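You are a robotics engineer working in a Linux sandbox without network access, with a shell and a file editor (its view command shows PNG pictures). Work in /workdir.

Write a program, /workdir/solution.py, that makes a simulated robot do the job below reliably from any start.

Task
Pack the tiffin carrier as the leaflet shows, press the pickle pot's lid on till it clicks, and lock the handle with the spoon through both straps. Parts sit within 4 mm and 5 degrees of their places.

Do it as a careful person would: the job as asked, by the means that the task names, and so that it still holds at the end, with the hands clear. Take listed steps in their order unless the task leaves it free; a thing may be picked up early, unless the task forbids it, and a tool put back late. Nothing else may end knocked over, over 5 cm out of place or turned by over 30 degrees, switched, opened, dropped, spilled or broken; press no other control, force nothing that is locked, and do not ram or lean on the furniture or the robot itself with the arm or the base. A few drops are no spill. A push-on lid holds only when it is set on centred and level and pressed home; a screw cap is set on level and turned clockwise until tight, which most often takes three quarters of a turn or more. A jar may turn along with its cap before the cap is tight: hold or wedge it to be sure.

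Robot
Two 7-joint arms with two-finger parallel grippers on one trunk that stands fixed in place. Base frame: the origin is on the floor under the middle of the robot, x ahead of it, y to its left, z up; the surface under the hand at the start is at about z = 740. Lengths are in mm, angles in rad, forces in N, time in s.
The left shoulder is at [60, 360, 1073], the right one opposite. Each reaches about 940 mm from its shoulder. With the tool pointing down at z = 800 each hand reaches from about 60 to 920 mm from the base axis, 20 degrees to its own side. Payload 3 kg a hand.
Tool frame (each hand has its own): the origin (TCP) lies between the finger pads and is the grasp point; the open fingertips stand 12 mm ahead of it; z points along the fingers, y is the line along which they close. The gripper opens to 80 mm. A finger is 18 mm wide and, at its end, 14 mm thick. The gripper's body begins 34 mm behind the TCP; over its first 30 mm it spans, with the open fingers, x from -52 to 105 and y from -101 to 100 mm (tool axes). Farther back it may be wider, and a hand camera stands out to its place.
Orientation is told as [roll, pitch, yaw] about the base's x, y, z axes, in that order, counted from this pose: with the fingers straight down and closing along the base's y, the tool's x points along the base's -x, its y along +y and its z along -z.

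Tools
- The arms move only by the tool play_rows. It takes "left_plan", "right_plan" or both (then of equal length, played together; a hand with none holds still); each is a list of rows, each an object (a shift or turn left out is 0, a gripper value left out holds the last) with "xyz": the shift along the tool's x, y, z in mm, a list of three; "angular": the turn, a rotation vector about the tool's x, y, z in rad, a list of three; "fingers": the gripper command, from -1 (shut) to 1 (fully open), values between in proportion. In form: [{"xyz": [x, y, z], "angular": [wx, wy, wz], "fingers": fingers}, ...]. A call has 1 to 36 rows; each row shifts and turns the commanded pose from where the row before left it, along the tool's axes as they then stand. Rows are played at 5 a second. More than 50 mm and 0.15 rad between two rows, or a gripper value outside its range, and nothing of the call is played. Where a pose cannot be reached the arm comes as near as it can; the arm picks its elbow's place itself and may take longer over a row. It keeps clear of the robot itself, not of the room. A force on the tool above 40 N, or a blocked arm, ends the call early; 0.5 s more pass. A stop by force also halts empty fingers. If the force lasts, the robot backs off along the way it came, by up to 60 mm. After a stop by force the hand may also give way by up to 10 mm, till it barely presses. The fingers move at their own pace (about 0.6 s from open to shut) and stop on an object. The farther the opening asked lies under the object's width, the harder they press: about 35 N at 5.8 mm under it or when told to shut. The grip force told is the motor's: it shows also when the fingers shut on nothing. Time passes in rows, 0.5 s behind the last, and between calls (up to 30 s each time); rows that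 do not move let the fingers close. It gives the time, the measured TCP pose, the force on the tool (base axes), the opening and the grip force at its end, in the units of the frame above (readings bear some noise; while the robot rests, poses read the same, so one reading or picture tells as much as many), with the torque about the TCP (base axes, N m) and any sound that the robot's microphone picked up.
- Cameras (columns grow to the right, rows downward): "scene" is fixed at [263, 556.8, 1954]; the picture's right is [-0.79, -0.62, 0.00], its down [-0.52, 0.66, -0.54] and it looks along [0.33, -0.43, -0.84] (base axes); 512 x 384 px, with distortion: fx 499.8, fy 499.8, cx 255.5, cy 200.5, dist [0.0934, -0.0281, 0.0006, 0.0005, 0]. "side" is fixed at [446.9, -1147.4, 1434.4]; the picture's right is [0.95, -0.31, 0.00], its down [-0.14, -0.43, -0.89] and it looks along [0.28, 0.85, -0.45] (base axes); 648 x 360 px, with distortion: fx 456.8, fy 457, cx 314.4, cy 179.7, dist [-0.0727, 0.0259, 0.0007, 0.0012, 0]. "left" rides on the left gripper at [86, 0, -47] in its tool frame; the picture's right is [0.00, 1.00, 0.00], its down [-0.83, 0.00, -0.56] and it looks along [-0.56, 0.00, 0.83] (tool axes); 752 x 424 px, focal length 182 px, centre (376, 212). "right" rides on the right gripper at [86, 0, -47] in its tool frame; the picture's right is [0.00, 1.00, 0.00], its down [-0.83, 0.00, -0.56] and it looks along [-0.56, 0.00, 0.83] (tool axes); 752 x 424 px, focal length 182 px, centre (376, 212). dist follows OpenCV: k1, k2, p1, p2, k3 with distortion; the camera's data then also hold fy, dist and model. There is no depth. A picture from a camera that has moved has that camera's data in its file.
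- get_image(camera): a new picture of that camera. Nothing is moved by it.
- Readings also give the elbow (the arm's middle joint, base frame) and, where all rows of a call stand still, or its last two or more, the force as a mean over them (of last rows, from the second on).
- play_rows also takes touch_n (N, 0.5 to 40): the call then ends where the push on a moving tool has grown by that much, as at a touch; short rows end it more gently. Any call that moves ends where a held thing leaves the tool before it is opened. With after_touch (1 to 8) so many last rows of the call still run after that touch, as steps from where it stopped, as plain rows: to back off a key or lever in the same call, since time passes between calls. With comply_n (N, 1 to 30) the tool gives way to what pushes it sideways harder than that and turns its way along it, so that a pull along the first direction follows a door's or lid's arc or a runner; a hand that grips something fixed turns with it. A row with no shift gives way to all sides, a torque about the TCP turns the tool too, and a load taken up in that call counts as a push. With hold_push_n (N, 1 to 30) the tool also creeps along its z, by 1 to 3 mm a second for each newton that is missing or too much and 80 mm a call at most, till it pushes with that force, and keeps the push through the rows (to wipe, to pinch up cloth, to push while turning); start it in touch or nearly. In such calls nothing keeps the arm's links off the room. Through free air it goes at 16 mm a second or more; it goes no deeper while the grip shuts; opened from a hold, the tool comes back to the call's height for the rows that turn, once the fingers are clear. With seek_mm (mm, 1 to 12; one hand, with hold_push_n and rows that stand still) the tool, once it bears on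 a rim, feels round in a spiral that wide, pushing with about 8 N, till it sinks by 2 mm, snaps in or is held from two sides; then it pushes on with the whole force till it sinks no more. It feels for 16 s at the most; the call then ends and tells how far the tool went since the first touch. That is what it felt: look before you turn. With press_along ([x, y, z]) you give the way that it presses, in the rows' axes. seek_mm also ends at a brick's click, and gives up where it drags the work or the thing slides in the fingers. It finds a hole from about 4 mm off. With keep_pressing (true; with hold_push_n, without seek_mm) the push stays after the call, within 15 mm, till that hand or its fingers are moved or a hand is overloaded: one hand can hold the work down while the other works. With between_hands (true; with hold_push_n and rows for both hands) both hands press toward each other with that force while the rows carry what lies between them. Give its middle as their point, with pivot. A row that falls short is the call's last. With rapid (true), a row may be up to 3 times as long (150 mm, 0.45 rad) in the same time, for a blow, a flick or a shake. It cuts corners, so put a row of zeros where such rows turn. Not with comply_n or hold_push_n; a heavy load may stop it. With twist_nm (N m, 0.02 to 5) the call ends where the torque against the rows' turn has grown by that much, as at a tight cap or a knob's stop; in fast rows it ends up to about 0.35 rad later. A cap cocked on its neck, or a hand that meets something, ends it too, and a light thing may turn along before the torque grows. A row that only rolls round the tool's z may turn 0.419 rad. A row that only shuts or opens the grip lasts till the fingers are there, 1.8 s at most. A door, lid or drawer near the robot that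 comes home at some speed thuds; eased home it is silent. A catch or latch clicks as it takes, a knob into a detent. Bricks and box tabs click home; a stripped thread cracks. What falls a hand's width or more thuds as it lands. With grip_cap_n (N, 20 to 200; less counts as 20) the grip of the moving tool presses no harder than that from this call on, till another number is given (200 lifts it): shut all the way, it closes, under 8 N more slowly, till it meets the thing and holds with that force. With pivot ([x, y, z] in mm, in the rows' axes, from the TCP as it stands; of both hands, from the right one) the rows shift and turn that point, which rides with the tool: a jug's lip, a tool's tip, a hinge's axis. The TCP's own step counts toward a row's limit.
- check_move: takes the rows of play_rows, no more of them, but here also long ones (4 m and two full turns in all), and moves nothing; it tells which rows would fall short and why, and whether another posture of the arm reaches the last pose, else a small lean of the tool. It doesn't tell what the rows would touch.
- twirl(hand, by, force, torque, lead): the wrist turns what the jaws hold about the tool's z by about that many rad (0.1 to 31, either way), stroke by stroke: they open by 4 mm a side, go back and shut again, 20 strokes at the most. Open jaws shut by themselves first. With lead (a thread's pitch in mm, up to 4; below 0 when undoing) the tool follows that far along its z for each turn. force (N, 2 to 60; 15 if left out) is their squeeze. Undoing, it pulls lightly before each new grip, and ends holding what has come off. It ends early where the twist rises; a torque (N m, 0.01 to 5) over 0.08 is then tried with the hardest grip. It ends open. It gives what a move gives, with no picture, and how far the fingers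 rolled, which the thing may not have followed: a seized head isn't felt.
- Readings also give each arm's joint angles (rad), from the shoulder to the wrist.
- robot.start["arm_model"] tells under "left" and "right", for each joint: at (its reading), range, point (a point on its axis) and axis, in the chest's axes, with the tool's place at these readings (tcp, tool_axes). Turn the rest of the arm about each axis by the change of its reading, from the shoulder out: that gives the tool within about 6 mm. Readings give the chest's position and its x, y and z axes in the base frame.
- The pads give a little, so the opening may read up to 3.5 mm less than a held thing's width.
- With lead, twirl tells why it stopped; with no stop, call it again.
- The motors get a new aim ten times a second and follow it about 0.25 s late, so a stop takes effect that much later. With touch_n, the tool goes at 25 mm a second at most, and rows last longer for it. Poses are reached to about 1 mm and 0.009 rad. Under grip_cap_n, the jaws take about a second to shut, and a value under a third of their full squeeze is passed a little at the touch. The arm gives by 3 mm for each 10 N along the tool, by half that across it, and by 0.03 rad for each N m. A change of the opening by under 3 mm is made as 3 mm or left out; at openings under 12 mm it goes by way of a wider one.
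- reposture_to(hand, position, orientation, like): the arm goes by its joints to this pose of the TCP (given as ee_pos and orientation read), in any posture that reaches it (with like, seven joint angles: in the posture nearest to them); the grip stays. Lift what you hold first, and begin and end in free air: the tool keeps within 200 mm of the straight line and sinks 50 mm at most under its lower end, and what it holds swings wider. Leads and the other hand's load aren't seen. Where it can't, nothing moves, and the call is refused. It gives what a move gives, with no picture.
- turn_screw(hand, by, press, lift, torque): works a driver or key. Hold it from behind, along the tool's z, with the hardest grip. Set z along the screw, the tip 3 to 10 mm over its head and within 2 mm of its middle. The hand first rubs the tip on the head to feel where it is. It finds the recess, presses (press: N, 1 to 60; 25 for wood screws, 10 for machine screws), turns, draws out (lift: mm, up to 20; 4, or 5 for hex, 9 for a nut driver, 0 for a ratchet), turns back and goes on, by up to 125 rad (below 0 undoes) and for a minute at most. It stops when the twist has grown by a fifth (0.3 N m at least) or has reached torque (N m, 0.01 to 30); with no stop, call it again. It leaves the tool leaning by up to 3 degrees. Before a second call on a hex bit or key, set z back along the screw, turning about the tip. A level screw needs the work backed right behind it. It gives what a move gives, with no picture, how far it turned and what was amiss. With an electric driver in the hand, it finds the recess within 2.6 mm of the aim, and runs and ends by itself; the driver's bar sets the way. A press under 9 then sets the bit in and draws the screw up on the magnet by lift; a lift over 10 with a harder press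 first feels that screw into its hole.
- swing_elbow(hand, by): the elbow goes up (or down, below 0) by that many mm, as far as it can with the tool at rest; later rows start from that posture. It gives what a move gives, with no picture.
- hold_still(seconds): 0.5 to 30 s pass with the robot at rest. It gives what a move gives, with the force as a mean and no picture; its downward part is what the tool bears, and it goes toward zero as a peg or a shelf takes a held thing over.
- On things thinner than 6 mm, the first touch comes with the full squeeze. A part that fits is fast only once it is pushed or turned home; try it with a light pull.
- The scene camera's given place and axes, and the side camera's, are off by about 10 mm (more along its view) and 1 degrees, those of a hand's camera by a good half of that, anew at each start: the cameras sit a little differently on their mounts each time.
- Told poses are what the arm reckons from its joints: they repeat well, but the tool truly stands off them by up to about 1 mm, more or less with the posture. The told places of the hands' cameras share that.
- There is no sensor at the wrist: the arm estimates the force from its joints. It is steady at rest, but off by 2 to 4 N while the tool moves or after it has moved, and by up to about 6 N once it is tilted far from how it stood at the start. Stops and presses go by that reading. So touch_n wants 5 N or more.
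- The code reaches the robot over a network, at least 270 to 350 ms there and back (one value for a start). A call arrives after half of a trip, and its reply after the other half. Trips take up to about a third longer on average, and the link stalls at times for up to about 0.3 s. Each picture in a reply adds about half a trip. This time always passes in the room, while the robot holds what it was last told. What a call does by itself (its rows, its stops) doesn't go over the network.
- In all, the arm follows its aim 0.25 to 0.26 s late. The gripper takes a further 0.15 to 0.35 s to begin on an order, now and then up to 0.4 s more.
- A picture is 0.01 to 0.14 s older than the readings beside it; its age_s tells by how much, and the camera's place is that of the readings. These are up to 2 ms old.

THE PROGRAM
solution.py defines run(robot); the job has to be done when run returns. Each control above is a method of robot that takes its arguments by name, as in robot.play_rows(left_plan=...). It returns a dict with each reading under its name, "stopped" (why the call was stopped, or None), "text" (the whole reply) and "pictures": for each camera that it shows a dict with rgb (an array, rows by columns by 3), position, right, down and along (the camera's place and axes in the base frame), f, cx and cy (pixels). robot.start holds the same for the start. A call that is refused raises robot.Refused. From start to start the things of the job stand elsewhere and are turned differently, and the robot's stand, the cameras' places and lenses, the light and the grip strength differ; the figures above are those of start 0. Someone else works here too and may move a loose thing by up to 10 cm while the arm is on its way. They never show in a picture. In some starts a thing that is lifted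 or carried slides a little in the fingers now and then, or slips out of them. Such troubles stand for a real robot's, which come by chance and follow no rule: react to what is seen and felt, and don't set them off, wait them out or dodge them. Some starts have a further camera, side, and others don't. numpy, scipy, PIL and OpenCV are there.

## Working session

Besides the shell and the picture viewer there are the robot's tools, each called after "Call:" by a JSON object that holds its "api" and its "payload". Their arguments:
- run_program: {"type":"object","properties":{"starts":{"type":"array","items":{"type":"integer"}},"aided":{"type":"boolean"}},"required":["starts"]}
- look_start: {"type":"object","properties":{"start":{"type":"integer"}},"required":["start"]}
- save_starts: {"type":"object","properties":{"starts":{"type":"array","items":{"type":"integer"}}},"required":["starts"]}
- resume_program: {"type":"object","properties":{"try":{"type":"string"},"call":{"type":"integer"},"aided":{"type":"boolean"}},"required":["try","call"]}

Start 0 reads:
time_s: 0.0
left_ee_pos: [494.0, 269.9, 1016.4]
left_orientation: [0.0, 0.0, 0.0]
left_wrist_force: [0.0, 0.0, 0.0]
left_torque: [0.0, 0.0, 0.0]
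left_opening: 80.0
left_grasp_force: 0.0
left_joint angles: [0.101, -0.243, 0.101, 2.491, 0.031, 0.895, 0.182]
left_elbow: [63.0, 350.8, 1399.2]
right_ee_pos: [665.2, -217.8, 1095.3]
right_orientation: [0.0, -0.001, 0.0]
right_wrist_force: [0.0, 0.0, 0.0]
right_torque: [0.0, 0.0, 0.0]
right_opening: 80.0
right_grasp_force: 0.1
right_joint angles: [0.155, 0.208, 0.082, 1.737, -0.017, 1.197, 0.243]
right_elbow: [202.9, -330.9, 1365.2]
chest position: [0.1, -0.0, 1073.0]
chest axes: [[1.0, -0.0002, 0.0], [0.0002, 1.0, 0.0], [0.0, 0.0, 1.0]]
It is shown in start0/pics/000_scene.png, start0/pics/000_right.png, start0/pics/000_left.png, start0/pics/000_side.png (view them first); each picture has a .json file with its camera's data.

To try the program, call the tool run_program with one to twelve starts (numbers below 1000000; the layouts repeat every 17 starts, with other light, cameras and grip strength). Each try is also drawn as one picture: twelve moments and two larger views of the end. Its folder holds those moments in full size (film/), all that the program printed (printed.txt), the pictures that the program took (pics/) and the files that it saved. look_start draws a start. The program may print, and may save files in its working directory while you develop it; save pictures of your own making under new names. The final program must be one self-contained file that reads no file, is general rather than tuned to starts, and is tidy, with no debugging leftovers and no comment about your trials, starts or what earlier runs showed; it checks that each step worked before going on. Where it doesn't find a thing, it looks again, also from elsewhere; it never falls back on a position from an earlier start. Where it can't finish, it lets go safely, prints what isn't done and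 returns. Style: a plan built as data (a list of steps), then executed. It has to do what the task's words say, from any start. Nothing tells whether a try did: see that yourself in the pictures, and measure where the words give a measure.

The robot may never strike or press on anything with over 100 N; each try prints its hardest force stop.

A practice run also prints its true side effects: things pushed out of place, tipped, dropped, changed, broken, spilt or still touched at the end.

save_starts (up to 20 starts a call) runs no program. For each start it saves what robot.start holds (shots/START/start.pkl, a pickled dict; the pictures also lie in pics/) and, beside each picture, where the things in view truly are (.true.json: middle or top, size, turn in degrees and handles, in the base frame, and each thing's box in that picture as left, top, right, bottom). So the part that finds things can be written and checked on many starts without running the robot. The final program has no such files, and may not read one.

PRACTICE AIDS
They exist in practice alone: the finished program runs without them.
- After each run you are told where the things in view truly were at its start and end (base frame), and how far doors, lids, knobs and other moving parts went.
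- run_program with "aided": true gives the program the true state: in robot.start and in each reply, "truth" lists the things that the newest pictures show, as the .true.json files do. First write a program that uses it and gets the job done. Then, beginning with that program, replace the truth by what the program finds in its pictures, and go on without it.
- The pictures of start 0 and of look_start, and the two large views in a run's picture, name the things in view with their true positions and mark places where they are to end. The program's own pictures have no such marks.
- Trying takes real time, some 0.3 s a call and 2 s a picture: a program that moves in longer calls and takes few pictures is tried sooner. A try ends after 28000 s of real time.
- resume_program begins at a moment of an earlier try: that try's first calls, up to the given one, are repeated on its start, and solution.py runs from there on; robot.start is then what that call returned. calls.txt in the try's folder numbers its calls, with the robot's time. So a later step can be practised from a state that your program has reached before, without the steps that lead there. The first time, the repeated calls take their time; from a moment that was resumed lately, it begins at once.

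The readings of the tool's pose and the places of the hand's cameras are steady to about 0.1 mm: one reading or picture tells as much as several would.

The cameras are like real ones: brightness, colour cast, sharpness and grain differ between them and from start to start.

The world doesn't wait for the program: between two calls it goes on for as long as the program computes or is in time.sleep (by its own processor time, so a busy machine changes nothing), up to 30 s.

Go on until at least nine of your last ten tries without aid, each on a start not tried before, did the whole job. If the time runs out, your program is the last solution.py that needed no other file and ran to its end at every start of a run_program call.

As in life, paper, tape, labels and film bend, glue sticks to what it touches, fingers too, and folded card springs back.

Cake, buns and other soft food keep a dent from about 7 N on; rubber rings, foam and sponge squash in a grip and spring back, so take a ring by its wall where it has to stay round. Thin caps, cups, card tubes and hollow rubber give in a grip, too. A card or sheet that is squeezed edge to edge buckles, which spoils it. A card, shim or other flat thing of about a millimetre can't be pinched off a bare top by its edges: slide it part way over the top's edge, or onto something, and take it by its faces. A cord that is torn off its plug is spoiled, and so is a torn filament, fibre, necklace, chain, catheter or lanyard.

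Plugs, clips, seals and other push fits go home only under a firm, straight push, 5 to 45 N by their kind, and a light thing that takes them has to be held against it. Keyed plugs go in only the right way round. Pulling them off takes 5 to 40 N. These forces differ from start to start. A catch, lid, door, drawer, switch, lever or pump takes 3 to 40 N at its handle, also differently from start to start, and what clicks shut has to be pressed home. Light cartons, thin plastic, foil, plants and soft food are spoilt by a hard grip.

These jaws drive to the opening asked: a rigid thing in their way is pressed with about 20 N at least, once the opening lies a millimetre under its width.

```bash
cd /workdir; ls -laR . | head -50; cat start0/pics/*.json; nproc; free -g; python3 -V; python3 -c "import cv2, scipy, numpy; print(cv2.__version__, scipy.__version__, numpy.__version__)"
```

```text
.:
total 16
drwxr-xr-x  4 agent agent 4096 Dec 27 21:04 .
drwxr-xr-x 22 root  root  4096 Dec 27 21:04 ..
drwxr-xr-x  2 agent agent 4096 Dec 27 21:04 pics
drwxr-xr-x  3 agent agent 4096 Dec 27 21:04 start0

./pics:
total 8
drwxr-xr-x 2 agent agent 4096 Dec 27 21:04 .
drwxr-xr-x 4 agent agent 4096 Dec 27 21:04 ..

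./start0:
total 12
drwxr-xr-x 3 agent agent 4096 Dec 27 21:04 .
drwxr-xr-x 4 agent agent 4096 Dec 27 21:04 ..
drwxr-xr-x 2 agent agent 4096 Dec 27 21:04 pics

./start0/pics:
total 1488
drwxr-xr-x 2 agent agent   4096 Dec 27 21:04 .
drwxr-xr-x 3 agent agent   4096 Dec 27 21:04 ..
-rw-r--r-- 1 agent agent    193 Jan  1  1970 000_left.json
-rw-r--r-- 1 agent agent 428341 Jan  1  1970 000_left.png
-rw-r--r-- 1 agent agent    194 Jan  1  1970 000_right.json
-rw-r--r-- 1 agent agent 455366 Jan  1  1970 000_right.png
-rw-r--r-- 1 agent agent    275 Jan  1  1970 000_scene.json
-rw-r--r-- 1 agent agent 283387 Jan  1  1970 000_scene.png
-rw-r--r-- 1 agent agent    276 Jan  1  1970 000_side.json
-rw-r--r-- 1 agent agent 321962 Jan  1  1970 000_side.png
{"position": [408.6, 270.8, 1063.2], "right": [0.0014, 1.0, 0.0017], "down": [0.8269, -0.0021, 0.5624], "along": [0.5624, 0.0006, -0.8269], "f": 182.5, "cx": 376.0, "cy": 212.0, "age_s": 0.108}{"position": [580.3, -217.7, 1142.8], "right": [0.0021, 1.0, 0.0026], "down": [0.8258, -0.0032, 0.5638], "along": [0.5638, 0.0009, -0.8258], "f": 182.5, "cx": 376.0, "cy": 212.0, "age_s": 0.102}{"position": [263.0, 556.8, 1954.0], "right": [-0.7868, -0.6172, 0.0], "down": [-0.5188, 0.6614, -0.5416], "along": [0.3343, -0.4262, -0.8406], "f": 499.8, "cx": 255.5, "cy": 200.5, "fy": 499.8, "dist": [0.0934, -0.0281, 0.0006, 0.0005, 0], "model": "radial", "age_s": 0.087}{"position": [446.9, -1147.4, 1434.4], "right": [0.9495, -0.3139, 0.0], "down": [-0.1417, -0.4286, -0.8923], "along": [0.2801, 0.8472, -0.4514], "f": 456.8, "cx": 314.4, "cy": 179.7, "fy": 457.0, "dist": [-0.0727, 0.0259, 0.0007, 0.0012, 0], "model": "radial", "age_s": 0.089}2
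               total        used        free      shared  buff/cache   available
Mem:               3           0           3           0           0           3
Swap:              0           0           0
Python 3.13.15
4.12.0 1.16.1 2.3.5
```

View /workdir/start0/pics/000_scene.png

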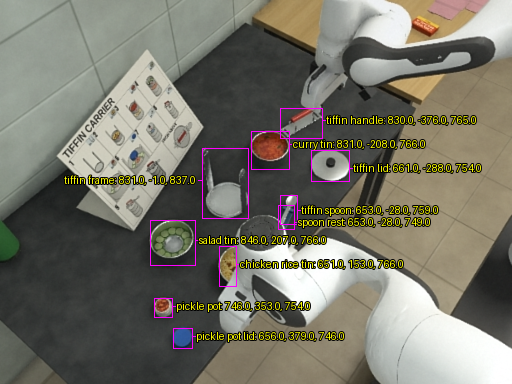

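View /workdir/start0/pics/000_right.png

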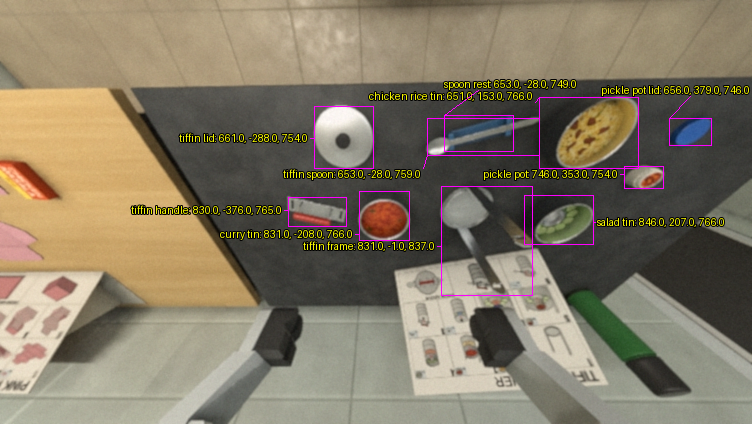

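View /workdir/start0/pics/000_left.png

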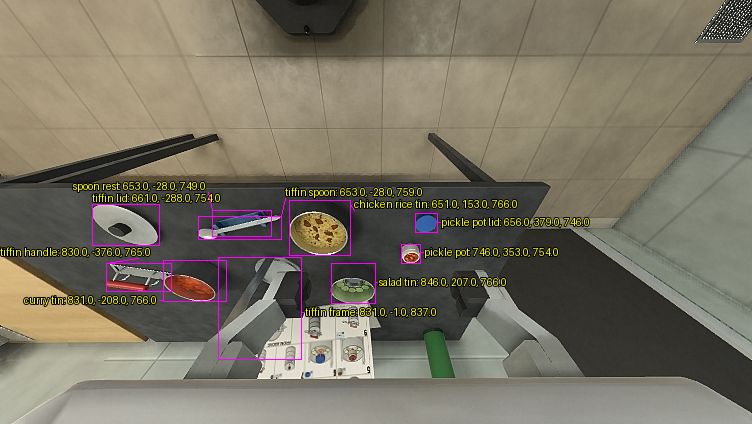

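View /workdir/start0/pics/000_side.png

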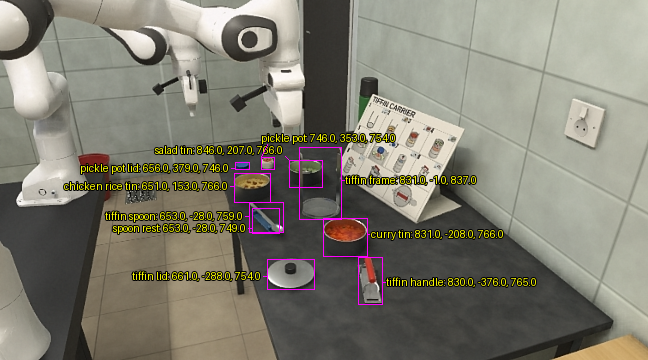

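Call:
{"api": "save_starts", "payload": {"starts": [0,1,2,3,4,5,6,7,8,9,10,11,12,13,14,15,16]}}

```text
shots/0: start.pkl, pics/000_scene.true.json, pics/000_right.true.json, pics/000_left.true.json, pics/000_side.true.json
shots/1: start.pkl, pics/000_scene.true.json, pics/000_right.true.json, pics/000_left.true.json, pics/000_side.true.json
shots/2: start.pkl, pics/000_scene.true.json, pics/000_right.true.json, pics/000_left.true.json, pics/000_side.true.json
shots/3: start.pkl, pics/000_scene.true.json, pics/000_right.true.json, pics/000_left.true.json, pics/000_side.true.json
shots/4: start.pkl, pics/000_scene.true.json, pics/000_right.true.json, pics/000_left.true.json, pics/000_side.true.json
shots/5: start.pkl, pics/000_scene.true.json, pics/000_right.true.json, pics/000_left.true.json, pics/000_side.true.json
shots/6: start.pkl, pics/000_scene.true.json, pics/000_right.true.json, pics/000_left.true.json, pics/000_side.true.json
shots/7: start.pkl, pics/000_scene.true.json, pics/000_right.true.json, pics/000_left.true.json, pics/000_side.true.json
shots/8: start.pkl, pics/000_scene.true.json, pics/000_right.true.json, pics/000_left.true.json, pics/000_side.true.json
shots/9: start.pkl, pics/000_scene.true.json, pics/000_right.true.json, pics/000_left.true.json, pics/000_side.true.json
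shots/10: start.pkl, pics/000_scene.true.json, pics/000_right.true.json, pics/000_left.true.json, pics/000_side.true.json
shots/11: start.pkl, pics/000_scene.true.json, pics/000_right.true.json, pics/000_left.true.json, pics/000_side.true.json
shots/12: start.pkl, pics/000_scene.true.json, pics/000_right.true.json, pics/000_left.true.json, pics/000_side.true.json
shots/13: start.pkl, pics/000_scene.true.json, pics/000_right.true.json, pics/000_left.true.json, pics/000_side.true.json
shots/14: start.pkl, pics/000_scene.true.json, pics/000_right.true.json, pics/000_left.true.json, pics/000_side.true.json
shots/15: start.pkl, pics/000_scene.true.json, pics/000_right.true.json, pics/000_left.true.json, pics/000_side.true.json
shots/16: start.pkl, pics/000_scene.true.json, pics/000_right.true.json, pics/000_left.true.json, pics/000_side.true.json
```

```bash
cd /workdir; ls -R shots/0; for c in scene right left side; do echo $c; cat shots/0/pics/000_$c.true.json; echo; done; python3 -c "
import pickle
d=pickle.load(open('shots/0/start.pkl','rb'))
for k,v in d.items():
    if k=='pictures':
        for c,p in v.items():
            print(c,{a:(b if a!='rgb' else b.shape) for a,b in p.items()})
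    else: print(k,':',v)
"
```

```text
shots/0:
pics
start.pkl

shots/0/pics:
000_left.json
000_left.png
000_left.true.json
000_right.json
000_right.png
000_right.true.json
000_scene.json
000_scene.png
000_scene.true.json
000_side.json
000_side.png
000_side.true.json
scene
{"time_s": 0.0, "things": [{"name": "tiffin frame", "centre": [831.0, -1.0, 837.0], "size": [124.0, 124.0, 195.0], "yaw": -177.0, "tilt": 0, "foot_top_z": [740.0, 935.0], "box": [202, 148, 248, 218]}, {"name": "chicken rice tin", "centre": [651.0, 153.0, 766.0], "size": [115.0, 115.0, 52.0], "yaw": -88.0, "tilt": 0, "foot_top_z": [740.0, 792.0], "box": [219, 246, 236, 286]}, {"name": "curry tin", "centre": [831.0, -208.0, 766.0], "size": [115.0, 115.0, 52.0], "yaw": 103.0, "tilt": 0, "foot_top_z": [740.0, 792.0], "box": [251, 131, 289, 169]}, {"name": "salad tin", "centre": [846.0, 207.0, 766.0], "size": [115.0, 115.0, 52.0], "yaw": 78.0, "tilt": 0, "foot_top_z": [740.0, 792.0], "box": [150, 220, 195, 265]}, {"name": "pickle pot", "centre": [746.0, 353.0, 754.0], "size": [44.0, 44.0, 28.0], "yaw": 118.0, "tilt": 0, "foot_top_z": [740.0, 768.0], "box": [154, 298, 172, 317]}, {"name": "tiffin lid", "centre": [661.0, -288.0, 754.0], "size": [115.0, 115.0, 28.0], "yaw": -31.0, "tilt": 0, "foot_top_z": [740.0, 768.0], "box": [311, 150, 349, 181]}, {"name": "tiffin handle", "centre": [830.0, -376.0, 765.0], "size": [142.0, 38.0, 50.0], "yaw": 74.0, "tilt": 0, "foot_top_z": [740.0, 790.0], "box": [280, 108, 322, 138]}, {"name": "tiffin spoon", "centre": [653.0, -28.0, 759.0], "size": [200.0, 29.0, 6.0], "yaw": -75.0, "tilt": 0, "foot_top_z": [756.0, 761.0], "box": [280, 195, 297, 224]}, {"name": "pickle pot lid", "centre": [656.0, 379.0, 746.0], "size": [48.0, 48.0, 11.0], "yaw": -33.0, "tilt": 0, "foot_top_z":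 [740.0, 751.0], "box": [173, 328, 192, 348]}, {"name": "spoon rest", "centre": [653.0, -28.0, 749.0], "size": [120.0, 32.0, 18.0], "yaw": -75.0, "tilt": 0, "foot_top_z": [740.0, 758.0], "box": [278, 205, 294, 229]}]}
right
{"time_s": 0.0, "things": [{"name": "tiffin frame", "centre": [831.0, -1.0, 837.0], "size": [124.0, 124.0, 195.0], "yaw": -177.0, "tilt": 0, "foot_top_z": [740.0, 935.0], "box": [441, 186, 532, 295]}, {"name": "chicken rice tin", "centre": [651.0, 153.0, 766.0], "size": [115.0, 115.0, 52.0], "yaw": -88.0, "tilt": 0, "foot_top_z": [740.0, 792.0], "box": [539, 97, 638, 168]}, {"name": "curry tin", "centre": [831.0, -208.0, 766.0], "size": [115.0, 115.0, 52.0], "yaw": 103.0, "tilt": 0, "foot_top_z": [740.0, 792.0], "box": [359, 191, 409, 240]}, {"name": "salad tin", "centre": [846.0, 207.0, 766.0], "size": [115.0, 115.0, 52.0], "yaw": 78.0, "tilt": 0, "foot_top_z": [740.0, 792.0], "box": [524, 195, 593, 244]}, {"name": "pickle pot", "centre": [746.0, 353.0, 754.0], "size": [44.0, 44.0, 28.0], "yaw": 118.0, "tilt": 0, "foot_top_z": [740.0, 768.0], "box": [624, 166, 663, 188]}, {"name": "tiffin lid", "centre": [661.0, -288.0, 754.0], "size": [115.0, 115.0, 28.0], "yaw": -31.0, "tilt": 0, "foot_top_z": [740.0, 768.0], "box": [314, 106, 373, 168]}, {"name": "tiffin handle", "centre": [830.0, -376.0, 765.0], "size": [142.0, 38.0, 50.0], "yaw": 74.0, "tilt": 0, "foot_top_z": [740.0, 790.0], "box": [288, 197, 346, 226]}, {"name": "tiffin spoon", "centre": [653.0, -28.0, 759.0], "size": [200.0, 29.0, 6.0], "yaw": -75.0, "tilt": 0, "foot_top_z": [756.0, 761.0], "box": [427, 118, 539, 155]}, {"name": "pickle pot lid", "centre": [656.0, 379.0, 746.0], "size": [48.0, 48.0, 11.0], "yaw": -33.0, "tilt": 0, "foot_top_z": [740.0, 751.0], "box": [669, 118, 711, 145]}, {"name":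 "spoon rest", "centre": [653.0, -28.0, 749.0], "size": [120.0, 32.0, 18.0], "yaw": -75.0, "tilt": 0, "foot_top_z": [740.0, 758.0], "box": [444, 115, 513, 151]}]}
left
{"time_s": 0.0, "things": [{"name": "tiffin frame", "centre": [831.0, -1.0, 837.0], "size": [124.0, 124.0, 195.0], "yaw": -177.0, "tilt": 0, "foot_top_z": [740.0, 935.0], "box": [218, 257, 301, 359]}, {"name": "chicken rice tin", "centre": [651.0, 153.0, 766.0], "size": [115.0, 115.0, 52.0], "yaw": -88.0, "tilt": 0, "foot_top_z": [740.0, 792.0], "box": [289, 200, 350, 255]}, {"name": "curry tin", "centre": [831.0, -208.0, 766.0], "size": [115.0, 115.0, 52.0], "yaw": 103.0, "tilt": 0, "foot_top_z": [740.0, 792.0], "box": [163, 260, 226, 301]}, {"name": "salad tin", "centre": [846.0, 207.0, 766.0], "size": [115.0, 115.0, 52.0], "yaw": 78.0, "tilt": 0, "foot_top_z": [740.0, 792.0], "box": [331, 263, 375, 303]}, {"name": "pickle pot", "centre": [746.0, 353.0, 754.0], "size": [44.0, 44.0, 28.0], "yaw": 118.0, "tilt": 0, "foot_top_z": [740.0, 768.0], "box": [401, 244, 420, 263]}, {"name": "tiffin lid", "centre": [661.0, -288.0, 754.0], "size": [115.0, 115.0, 28.0], "yaw": -31.0, "tilt": 0, "foot_top_z": [740.0, 768.0], "box": [92, 204, 159, 245]}, {"name": "tiffin handle", "centre": [830.0, -376.0, 765.0], "size": [142.0, 38.0, 50.0], "yaw": 74.0, "tilt": 0, "foot_top_z": [740.0, 790.0], "box": [106, 263, 171, 291]}, {"name": "tiffin spoon", "centre": [653.0, -28.0, 759.0], "size": [200.0, 29.0, 6.0], "yaw": -75.0, "tilt": 0, "foot_top_z": [756.0, 761.0], "box": [198, 216, 281, 239]}, {"name": "pickle pot lid", "centre": [656.0, 379.0, 746.0], "size": [48.0, 48.0, 11.0], "yaw": -33.0, "tilt": 0, "foot_top_z": [740.0, 751.0], "box": [415, 213, 437, 232]}, {"name": "spoon rest", "centre": [653.0, -28.0, 749.0], "size":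 [120.0, 32.0, 18.0], "yaw": -75.0, "tilt": 0, "foot_top_z": [740.0, 758.0], "box": [212, 210, 271, 236]}]}
side
{"time_s": 0.0, "things": [{"name": "tiffin frame", "centre": [831.0, -1.0, 837.0], "size": [124.0, 124.0, 195.0], "yaw": -177.0, "tilt": 0, "foot_top_z": [740.0, 935.0], "box": [299, 147, 341, 219]}, {"name": "chicken rice tin", "centre": [651.0, 153.0, 766.0], "size": [115.0, 115.0, 52.0], "yaw": -88.0, "tilt": 0, "foot_top_z": [740.0, 792.0], "box": [234, 173, 270, 202]}, {"name": "curry tin", "centre": [831.0, -208.0, 766.0], "size": [115.0, 115.0, 52.0], "yaw": 103.0, "tilt": 0, "foot_top_z": [740.0, 792.0], "box": [323, 218, 367, 256]}, {"name": "salad tin", "centre": [846.0, 207.0, 766.0], "size": [115.0, 115.0, 52.0], "yaw": 78.0, "tilt": 0, "foot_top_z": [740.0, 792.0], "box": [289, 160, 322, 187]}, {"name": "pickle pot", "centre": [746.0, 353.0, 754.0], "size": [44.0, 44.0, 28.0], "yaw": 118.0, "tilt": 0, "foot_top_z": [740.0, 768.0], "box": [261, 157, 274, 169]}, {"name": "tiffin lid", "centre": [661.0, -288.0, 754.0], "size": [115.0, 115.0, 28.0], "yaw": -31.0, "tilt": 0, "foot_top_z": [740.0, 768.0], "box": [267, 259, 314, 289]}, {"name": "tiffin handle", "centre": [830.0, -376.0, 765.0], "size": [142.0, 38.0, 50.0], "yaw": 74.0, "tilt": 0, "foot_top_z": [740.0, 790.0], "box": [358, 257, 382, 304]}, {"name": "tiffin spoon", "centre": [653.0, -28.0, 759.0], "size": [200.0, 29.0, 6.0], "yaw": -75.0, "tilt": 0, "foot_top_z": [756.0, 761.0], "box": [249, 202, 283, 232]}, {"name": "pickle pot lid", "centre": [656.0, 379.0, 746.0], "size": [48.0, 48.0, 11.0], "yaw": -33.0, "tilt": 0, "foot_top_z": [740.0, 751.0], "box": [235, 162, 249, 169]}, {"name": "spoon rest", "centre": [653.0, -28.0, 749.0], "size": [120.0, 32.0, 18.0], "yaw": -75.0, "tilt": 0, "foot_top_z":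 [740.0, 758.0], "box": [252, 208, 279, 233]}]}
stopped : None
text : time_s: 0.0
left_ee_pos: [494.0, 269.9, 1016.4]
left_orientation: [0.0, 0.0, 0.0]
left_wrist_force: [0.0, 0.0, 0.0]
left_torque: [0.0, 0.0, 0.0]
left_opening: 80.0
left_grasp_force: 0.0
left_joint angles: [0.101, -0.243, 0.101, 2.491, 0.031, 0.895, 0.182]
left_elbow: [63.0, 350.8, 1399.2]
right_ee_pos: [665.2, -217.8, 1095.3]
right_orientation: [0.0, -0.001, 0.0]
right_wrist_force: [0.0, 0.0, 0.0]
right_torque: [0.0, 0.0, 0.0]
right_opening: 80.0
right_grasp_force: 0.1
right_joint angles: [0.155, 0.208, 0.082, 1.737, -0.017, 1.197, 0.243]
right_elbow: [202.9, -330.9, 1365.2]
chest position: [0.1, -0.0, 1073.0]
chest axes: [[1.0, -0.0002, 0.0], [0.0002, 1.0, 0.0], [0.0, 0.0, 1.0]]
time_s : 0.0
left_ee_pos : [494.0, 269.9, 1016.4]
left_orientation : [0.0, 0.0, 0.0]
left_wrist_force : [0.0, 0.0, 0.0]
left_torque : [0.0, 0.0, 0.0]
left_opening : 80.0
left_grasp_force : 0.0
left_joint angles : [0.101, -0.243, 0.101, 2.491, 0.031, 0.895, 0.182]
left_elbow : [63.0, 350.8, 1399.2]
right_ee_pos : [665.2, -217.8, 1095.3]
right_orientation : [0.0, -0.001, 0.0]
right_wrist_force : [0.0, 0.0, 0.0]
right_torque : [0.0, 0.0, 0.0]
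right_opening : 80.0
right_grasp_force : 0.1
right_joint angles : [0.155, 0.208, 0.082, 1.737, -0.017, 1.197, 0.243]
right_elbow : [202.9, -330.9, 1365.2]
chest position : [0.1, -0.0, 1073.0]
chest axes : [[1.0, -0.0002, 0.0], [0.0002, 1.0, 0.0], [0.0, 0.0, 1.0]]
scene {'position': array([ 263. ,  556.8, 1954. ]), 'right': array([-0.7868, -0.6172,  0.    ]), 'down': array([-0.5188,  0.6614, -0.5416]), 'along': array([ 0.3343, -0.4262, -0.8406]), 'f': 499.8, 'cx': 255.5, 'cy': 200.5, 'fy': 499.8, 'dist': array([ 0.0934, -0.0281,  0.0006,  0.0005,  0.    ]), 'model': 'radial', 'age_s': 0.087, 'rgb': (384, 512, 3)}
right {'position': array([ 580.3, -217.7, 1142.8]), 'right': array([0.0021, 1.    , 0.0026]), 'down': array([ 0.8258, -0.0032,  0.5638]), 'along': array([ 0.5638,  0.0009, -0.8258]), 'f': 182.5, 'cx': 376.0, 'cy': 212.0, 'age_s': 0.102, 'rgb': (424, 752, 3)}
left {'position': array([ 408.6,  270.8, 1063.2]), 'right': array([0.0014, 1.    , 0.0017]), 'down': array([ 0.8269, -0.0021,  0.5624]), 'along': array([ 5.624e-01,  6.000e-04, -8.269e-01]), 'f': 182.5, 'cx': 376.0, 'cy': 212.0, 'age_s': 0.108, 'rgb': (424, 752, 3)}
side {'position': array([  446.9, -1147.4,  1434.4]), 'right': array([ 0.9495, -0.3139,  0.    ]), 'down': array([-0.1417, -0.4286, -0.8923]), 'along': array([ 0.2801,  0.8472, -0.4514]), 'f': 456.8, 'cx': 314.4, 'cy': 179.7, 'fy': 457.0, 'dist': array([-0.0727,  0.0259,  0.0007,  0.0012,  0.    ]), 'model': 'radial', 'age_s': 0.089, 'rgb': (360, 648, 3)}
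arm_model : {'left': {'at': [0.10193, -0.24347, 0.10123, 2.48989, 0.03159, 0.89466, 0.18082], 'range': [[-2.86234, 2.86234], [-1.72788, 1.72788], [-2.86234, 2.86234], [0.10472, 3.03687], [-2.86234, 2.86234], [-0.57596, 3.12414], [-3.64774, 2.07694]], 'point': [[60.0, 360.0, 0.0], [60.0, 360.0, 0.0], [-15.8, 367.8, 306.7], [62.6, 351.4, 326.5], [407.5, 285.8, 150.3], [407.5, 285.8, 150.3], [494.0, 269.9, 43.3]], 'axis': [[0.0, 0.0, -1.0], [0.1018, 0.9948, 0.0], [0.2397, -0.0245, -0.9705], [0.1988, 0.9797, 0.0243], [-0.767, 0.1401, 0.6262], [0.1794, 0.9838, -0.0003], [0.0005, 0.0003, 1.0]], 'slides': [False, False, False, False, False, False, False], 'tcp': [494.0, 269.9, -56.7], 'tool_axes': [[-1.0, -0.0005, 0.0005], [-0.0005, 1.0, -0.0003], [-0.0005, -0.0003, -1.0]]}, 'right': {'at': [0.15551, 0.20822, 0.08273, 1.7359, -0.01815, 1.19695, 0.24312], 'range': [[-2.86234, 2.86234], [-1.72788, 1.72788], [-2.86234, 2.86234], [0.10472, 3.03687], [-2.86234, 2.86234], [-0.57596, 3.12414], [-3.64774, 2.07694]], 'point': [[60.0, -360.0, 0.0], [60.0, -360.0, 0.0], [124.5, -349.9, 309.2], [203.0, -330.7, 292.2], [579.6, -238.8, 229.2], [579.6, -238.8, 229.2], [665.1, -217.6, 122.3]], 'axis': [[0.0, 0.0, 1.0], [-0.1549, 0.9879, 0.0], [0.2042, 0.032, 0.9784], [-0.2343, 0.972, 0.0171], [0.904, 0.2243, -0.364], [-0.2407, 0.9706, 0.0002], [0.0012, 0.0005, -1.0]], 'slides': [False, False, False, False, False, False, False], 'tcp': [665.3, -217.5, 22.3], 'tool_axes': [[-1.0, 0.0001, -0.0012], [0.0001, 1.0, 0.0005], [0.0012, 0.0005, -1.0]]}}
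```

```bash
cd /workdir; mkdir -p dev view; cat > dev/lay.py <<'E'
import json,glob,pickle
for s in range(17):
    T={}
    for c in ['scene','left','right','side']:
        try: j=json.load(open(f'shots/{s}/pics/000_{c}.true.json'))
        except: continue
        for t in j['things']: T[t['name']]=t
    d=pickle.load(open(f'shots/{s}/start.pkl','rb'))
    print('---',s,d['left_ee_pos'],d['right_ee_pos'],d['chest position'],d['chest axes'][0],[ (c,d[c]['rgb'].shape, round(d[c]['f'],1)) for c in ['scene','left','right','side'] if c in d], d['scene']['position'])
    for n,t in T.items(): print('   ',n,t['centre'],t['size'],t['yaw'],t['tilt'],t['foot_top_z'],{k:v for k,v in t.items() if k not in ('name','centre','size','yaw','tilt','foot_top_z','box')})
E
python3 dev/lay.py
```

```text
Traceback (most recent call last):
  File "/workdir/dev/lay.py", line 9, in <module>
    print('---',s,d['left_ee_pos'],d['right_ee_pos'],d['chest position'],d['chest axes'][0],[ (c,d[c]['rgb'].shape, round(d[c]['f'],1)) for c in ['scene','left','right','side'] if c in d], d['scene']['position'])
                                                                                                                                                                                             ~^^^^^^^^^
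KeyError: 'scene'
```

```bash
cd /workdir; cat > dev/lay.py <<'E'
import json,glob,pickle
for s in range(17):
    T={}
    for c in ['scene','left','right','side']:
        try: j=json.load(open(f'shots/{s}/pics/000_{c}.true.json'))
        except: continue
        for t in j['things']: T[t['name']]=t
    d=pickle.load(open(f'shots/{s}/start.pkl','rb')); P=d['pictures']
    print('---',s,d['left_ee_pos'],d['right_ee_pos'],d['chest position'],d['chest axes'][0],[ (c,round(P[c]['f'],1)) for c in P], P['scene']['position'])
    print('   ',' | '.join(f"{n.replace('tiffin ','').replace('pickle ','').replace(' tin','')} {t['centre'][0]:.0f},{t['centre'][1]:.0f},{t['foot_top_z'][0]:.0f} y{t['yaw']:.0f}" for n,t in T.items()))
    sz={n:tuple(t['size']) for n,t in T.items()}
    if s==0: s0=sz
    elif sz!=s0: print('   sizes',{n:v for n,v in sz.items() if s0.get(n)!=v})
E
python3 dev/lay.py
```

```text
--- 0 [494.0, 269.9, 1016.4] [665.2, -217.8, 1095.3] [0.1, -0.0, 1073.0] [1.0, -0.0002, 0.0] [('scene', 499.8), ('right', 182.5), ('left', 182.5), ('side', 456.8)] [ 263.   556.8 1954. ]
    frame 831,-1,740 y-177 | chicken rice 651,153,740 y-88 | curry 831,-208,740 y103 | salad 846,207,740 y78 | pot 746,353,740 y118 | lid 661,-288,740 y-31 | handle 830,-376,740 y74 | spoon 653,-28,756 y-75 | pot lid 656,379,740 y-33 | spoon rest 653,-28,740 y-75
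--- 1 [567.8, 380.1, 1071.4] [623.1, -171.7, 1092.8] [-0.1, -0.1, 1072.9] [1.0, -0.0002, 0.0] [('scene', 523.4), ('right', 182.5), ('left', 182.5), ('side', 456.8)] [  83.8  887.2 2331.8]
    frame 814,30,740 y44 | chicken rice 664,269,740 y-92 | curry 808,-133,740 y179 | salad 825,257,740 y-179 | pot 683,490,740 y-124 | lid 612,-159,740 y-90 | handle 720,-372,740 y-80 | spoon 605,94,756 y-110 | pot lid 589,429,740 y-44 | spoon rest 605,94,740 y-110
--- 2 [613.1, 166.3, 1018.8] [547.3, -251.9, 1074.6] [0.2, 0.0, 1073.0] [1.0, -0.0002, 0.0] [('scene', 373.4), ('right', 182.5), ('left', 182.5), ('side', 456.8)] [ 709.3 -605.4 1656.8]
    frame 802,-85,740 y-75 | chicken rice 676,281,740 y-172 | curry 804,-370,740 y-65 | salad 737,71,740 y177 | pot 791,230,740 y23 | lid 627,-173,740 y-108 | handle 619,-311,740 y11 | spoon 596,22,756 y-101 | pot lid 630,420,740 y-74 | spoon rest 596,22,740 y-101
--- 3 [412.0, 390.5, 1074.6] [409.2, -32.4, 1110.8] [0.2, -0.1, 1073.0] [1.0, 0.0, 0.0] [('scene', 367.3), ('right', 182.5), ('left', 182.5), ('side', 456.8)] [ 562.3  830.4 1571.4]
    frame 751,225,740 y-89 | chicken rice 653,412,740 y-87 | curry 839,6,740 y-26 | salad 808,396,740 y25 | pot 665,519,740 y-1 | lid 614,-17,740 y-80 | handle 760,-194,740 y125 | spoon 609,189,756 y-106 | pot lid 750,573,740 y-47 | spoon rest 609,189,740 y-106
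--- 4 [469.3, 267.6, 1064.0] [651.5, -197.2, 1058.3] [-0.1, -0.2, 1073.2] [1.0, -0.0002, 0.0] [('scene', 523.4), ('right', 182.5), ('left', 182.5), ('side', 429.0)] [ 477.3  835.2 1916.7]
    frame 772,64,740 y-90 | chicken rice 642,296,740 y104 | curry 791,-137,740 y-91 | salad 848,328,740 y-77 | pot 846,468,740 y-64 | lid 627,-119,740 y-166 | handle 659,-332,740 y-72 | spoon 585,98,756 y-76 | pot lid 743,465,740 y8 | spoon rest 585,98,740 y-76
--- 5 [405.8, 62.6, 1075.9] [587.9, -327.2, 1051.9] [0.0, -0.1, 1073.1] [1.0, -0.0002, 0.0] [('scene', 390.8), ('right', 182.5), ('left', 182.5), ('side', 456.8)] [ 458.8  513.8 1579.1]
    frame 775,-163,740 y-8 | chicken rice 652,23,740 y-63 | curry 843,-380,740 y13 | salad 825,30,740 y60 | pot 604,157,740 y-136 | lid 670,-385,740 y-12 | handle 648,-578,740 y160 | spoon 655,-192,756 y-87 | pot lid 685,263,740 y37 | spoon rest 655,-192,740 y-87
--- 6 [627.3, 248.1, 1106.6] [599.9, -270.4, 1007.4] [0.0, -0.0, 1073.0] [1.0, 0.0, 0.0] [('scene', 389.8), ('right', 182.5), ('left', 182.5), ('side', 456.8)] [ 999.1  677.7 1483. ]
    frame 813,85,740 y-96 | chicken rice 581,283,740 y-84 | curry 831,-162,740 y-132 | salad 840,252,740 y-111 | pot 691,276,740 y40 | lid 636,-197,740 y-78 | handle 656,-354,740 y-78 | spoon 627,18,756 y-116 | pot lid 734,414,740 y4 | spoon rest 627,18,740 y-116
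--- 7 [577.3, 322.0, 1073.5] [662.1, -219.5, 1074.5] [-0.0, -0.1, 1073.1] [1.0, -0.0002, 0.0] [('scene', 358.2), ('right', 182.5), ('left', 182.5), ('side', 456.8)] [ 927.8  581.2 1558.9]
    frame 730,1,740 y-57 | chicken rice 658,214,740 y-37 | curry 790,-207,740 y178 | salad 919,189,740 y-147 | pot 846,370,740 y6 | lid 653,-184,740 y3 | handle 639,-367,740 y53 | spoon 584,-2,756 y-79 | pot lid 709,347,740 y91 | spoon rest 584,-2,740 y-79 | leaflet 1010,-138,740 y-101
   sizes {'leaflet': (420.0, 193.0, 265.0)}
--- 8 [553.8, 413.7, 1091.8] [578.5, -124.4, 1096.9] [-0.2, 0.1, 1072.9] [1.0, -0.0002, 0.0] [('scene', 421.9), ('right', 182.5), ('left', 182.5), ('side', 380.3)] [ 322.3 -643.2 1383.6]
    frame 809,120,740 y-46 | chicken rice 626,280,740 y94 | curry 907,-106,740 y-104 | salad 952,286,740 y-91 | pot 776,446,740 y22 | lid 670,-316,740 y147 | handle 815,-334,740 y-65 | spoon 669,-93,756 y-93 | pot lid 679,439,740 y-140 | spoon rest 669,-93,740 y-93
--- 9 [484.1, 261.8, 1099.5] [575.3, -231.2, 1080.8] [-0.1, 0.1, 1073.1] [1.0, -0.0002, 0.0] [('scene', 413.9), ('right', 182.5), ('left', 182.5), ('side', 456.8)] [ 220.6  709.1 1391.2]
    frame 749,50,740 y66 | chicken rice 634,248,740 y124 | curry 797,-173,740 y77 | salad 829,277,740 y-107 | pot 602,460,740 y25 | lid 629,-179,740 y-63 | handle 728,-387,740 y34 | spoon 586,28,756 y-119 | pot lid 801,435,740 y59 | spoon rest 586,28,740 y-119
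--- 10 [568.4, 255.2, 1068.8] [514.8, -219.5, 1090.1] [0.2, 0.0, 1073.1] [1.0, -0.0002, 0.0] [('scene', 381.9), ('right', 182.5), ('left', 182.5), ('side', 456.8)] [ 509.  -667.  1649.2]
    frame 756,14,740 y147 | chicken rice 676,271,740 y82 | curry 807,-190,740 y98 | salad 838,246,740 y-13 | pot 695,158,740 y-98 | lid 639,-206,740 y158 | handle 679,-446,740 y130 | spoon 599,66,756 y-70 | pot lid 819,363,740 y119 | spoon rest 599,66,740 y-70
--- 11 [561.3, 268.5, 1089.9] [530.2, -122.7, 1097.7] [0.2, 0.0, 1073.0] [1.0, -0.0002, 0.0] [('scene', 363.0), ('right', 182.5), ('left', 182.5), ('side', 427.8)] [1077.2 -616.2 1534.6]
    frame 819,104,740 y45 | chicken rice 639,364,740 y105 | curry 750,-137,740 y176 | salad 806,282,740 y-103 | pot 741,516,740 y-30 | lid 595,-100,740 y118 | handle 812,-325,740 y60 | spoon 559,169,756 y-85 | pot lid 676,205,740 y-98 | spoon rest 559,169,740 y-85
--- 12 [482.5, 224.9, 1110.3] [504.1, -158.8, 1060.0] [-0.1, -0.2, 1073.1] [1.0, 0.0, 0.0] [('scene', 371.2), ('right', 182.5), ('left', 182.5), ('side', 378.7)] [1090.6  560.6 1592.7]
    frame 787,135,740 y98 | chicken rice 631,234,740 y-170 | curry 830,-79,740 y-32 | salad 916,312,740 y-8 | pot 825,441,740 y-177 | lid 654,-221,740 y119 | handle 760,-416,740 y136 | spoon 585,27,756 y-110 | pot lid 580,385,740 y40 | spoon rest 585,27,740 y-110
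--- 13 [527.7, 181.0, 1036.7] [568.3, -308.9, 1012.9] [-0.1, 0.1, 1073.0] [1.0, -0.0002, 0.0] [('scene', 386.4), ('right', 182.5), ('left', 182.5), ('side', 456.8)] [ 959.9  611.7 1399.9]
    frame 764,-53,740 y-90 | chicken rice 609,244,740 y-124 | curry 813,-251,740 y-47 | salad 826,257,740 y142 | pot 557,31,740 y-70 | lid 607,-173,740 y-103 | handle 652,-474,740 y177 | spoon 635,37,756 y-99 | pot lid 759,123,740 y161 | spoon rest 635,37,740 y-99
--- 14 [476.5, 235.3, 1049.5] [513.1, -217.2, 1047.1] [-0.1, 0.1, 1073.1] [1.0, -0.0002, 0.0] [('scene', 523.4), ('right', 182.5), ('left', 182.5), ('side', 456.8)] [  61.3 -902.2 2242.8]
    frame 821,43,740 y77 | chicken rice 640,180,740 y146 | curry 826,-179,740 y94 | salad 812,226,740 y110 | pot 782,368,740 y-38 | lid 656,-232,740 y160 | handle 709,-449,740 y90 | spoon 587,-40,756 y-108 | pot lid 626,357,740 y-163 | spoon rest 587,-40,740 y-108
--- 15 [459.0, 289.6, 1092.8] [642.7, -103.0, 1108.1] [0.1, -0.1, 1073.1] [1.0, 0.0, 0.0] [('scene', 432.2), ('right', 182.5), ('left', 182.5), ('side', 453.5)] [ 493.6 -656.7 1415.1]
    frame 821,177,740 y-79 | chicken rice 641,311,740 y-82 | curry 793,0,740 y-52 | salad 812,340,740 y67 | pot 604,440,740 y58 | lid 620,-98,740 y-94 | handle 763,-252,740 y-110 | spoon 628,125,756 y-87 | pot lid 650,546,740 y-90 | spoon rest 628,125,740 y-87
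--- 16 [568.2, 255.1, 1077.0] [494.1, -185.8, 1107.2] [0.2, 0.1, 1073.0] [1.0, 0.0, 0.0] [('scene', 380.3), ('right', 182.5), ('left', 182.5), ('side', 456.8)] [ 477.7  732.4 1549.9]
    frame 725,10,740 y-107 | chicken rice 670,251,740 y92 | curry 812,-325,740 y-49 | salad 832,256,740 y94 | pot 580,403,740 y-144 | lid 598,-190,740 y-91 | handle 621,-304,740 y-11 | spoon 582,4,756 y-92 | pot lid 839,378,740 y11 | spoon rest 582,4,740 y-92
```

```bash
cd /workdir; cat > dev/mont.py <<'E'
import sys,cv2,numpy as np
def mont(files,out,cols,scale=1.0):
    ims=[cv2.imread(f) for f in files]
    ims=[cv2.resize(i,None,fx=scale,fy=scale,interpolation=cv2.INTER_AREA if scale<1 else cv2.INTER_CUBIC) for i in ims]
    h=max(i.shape[0] for i in ims); w=max(i.shape[1] for i in ims)
    rows=(len(ims)+cols-1)//cols
    M=np.zeros((rows*h,cols*w,3),np.uint8)
    for k,i in enumerate(ims):
        M[k//cols*h:k//cols*h+i.shape[0],k%cols*w:k%cols*w+i.shape[1]]=i
    cv2.imwrite(out,M)
if __name__=='__main__':
    mont(sys.argv[4:],sys.argv[1],int(sys.argv[2]),float(sys.argv[3]))
E
python3 dev/mont.py view/m1.png 3 1 shots/{1,2,3,4,5,6,7,8,9}/pics/000_scene.png; python3 dev/mont.py view/m2.png 3 1 shots/{10,11,12,13,14,15,16,0}/pics/000_scene.png
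```

```text
(no output)
```

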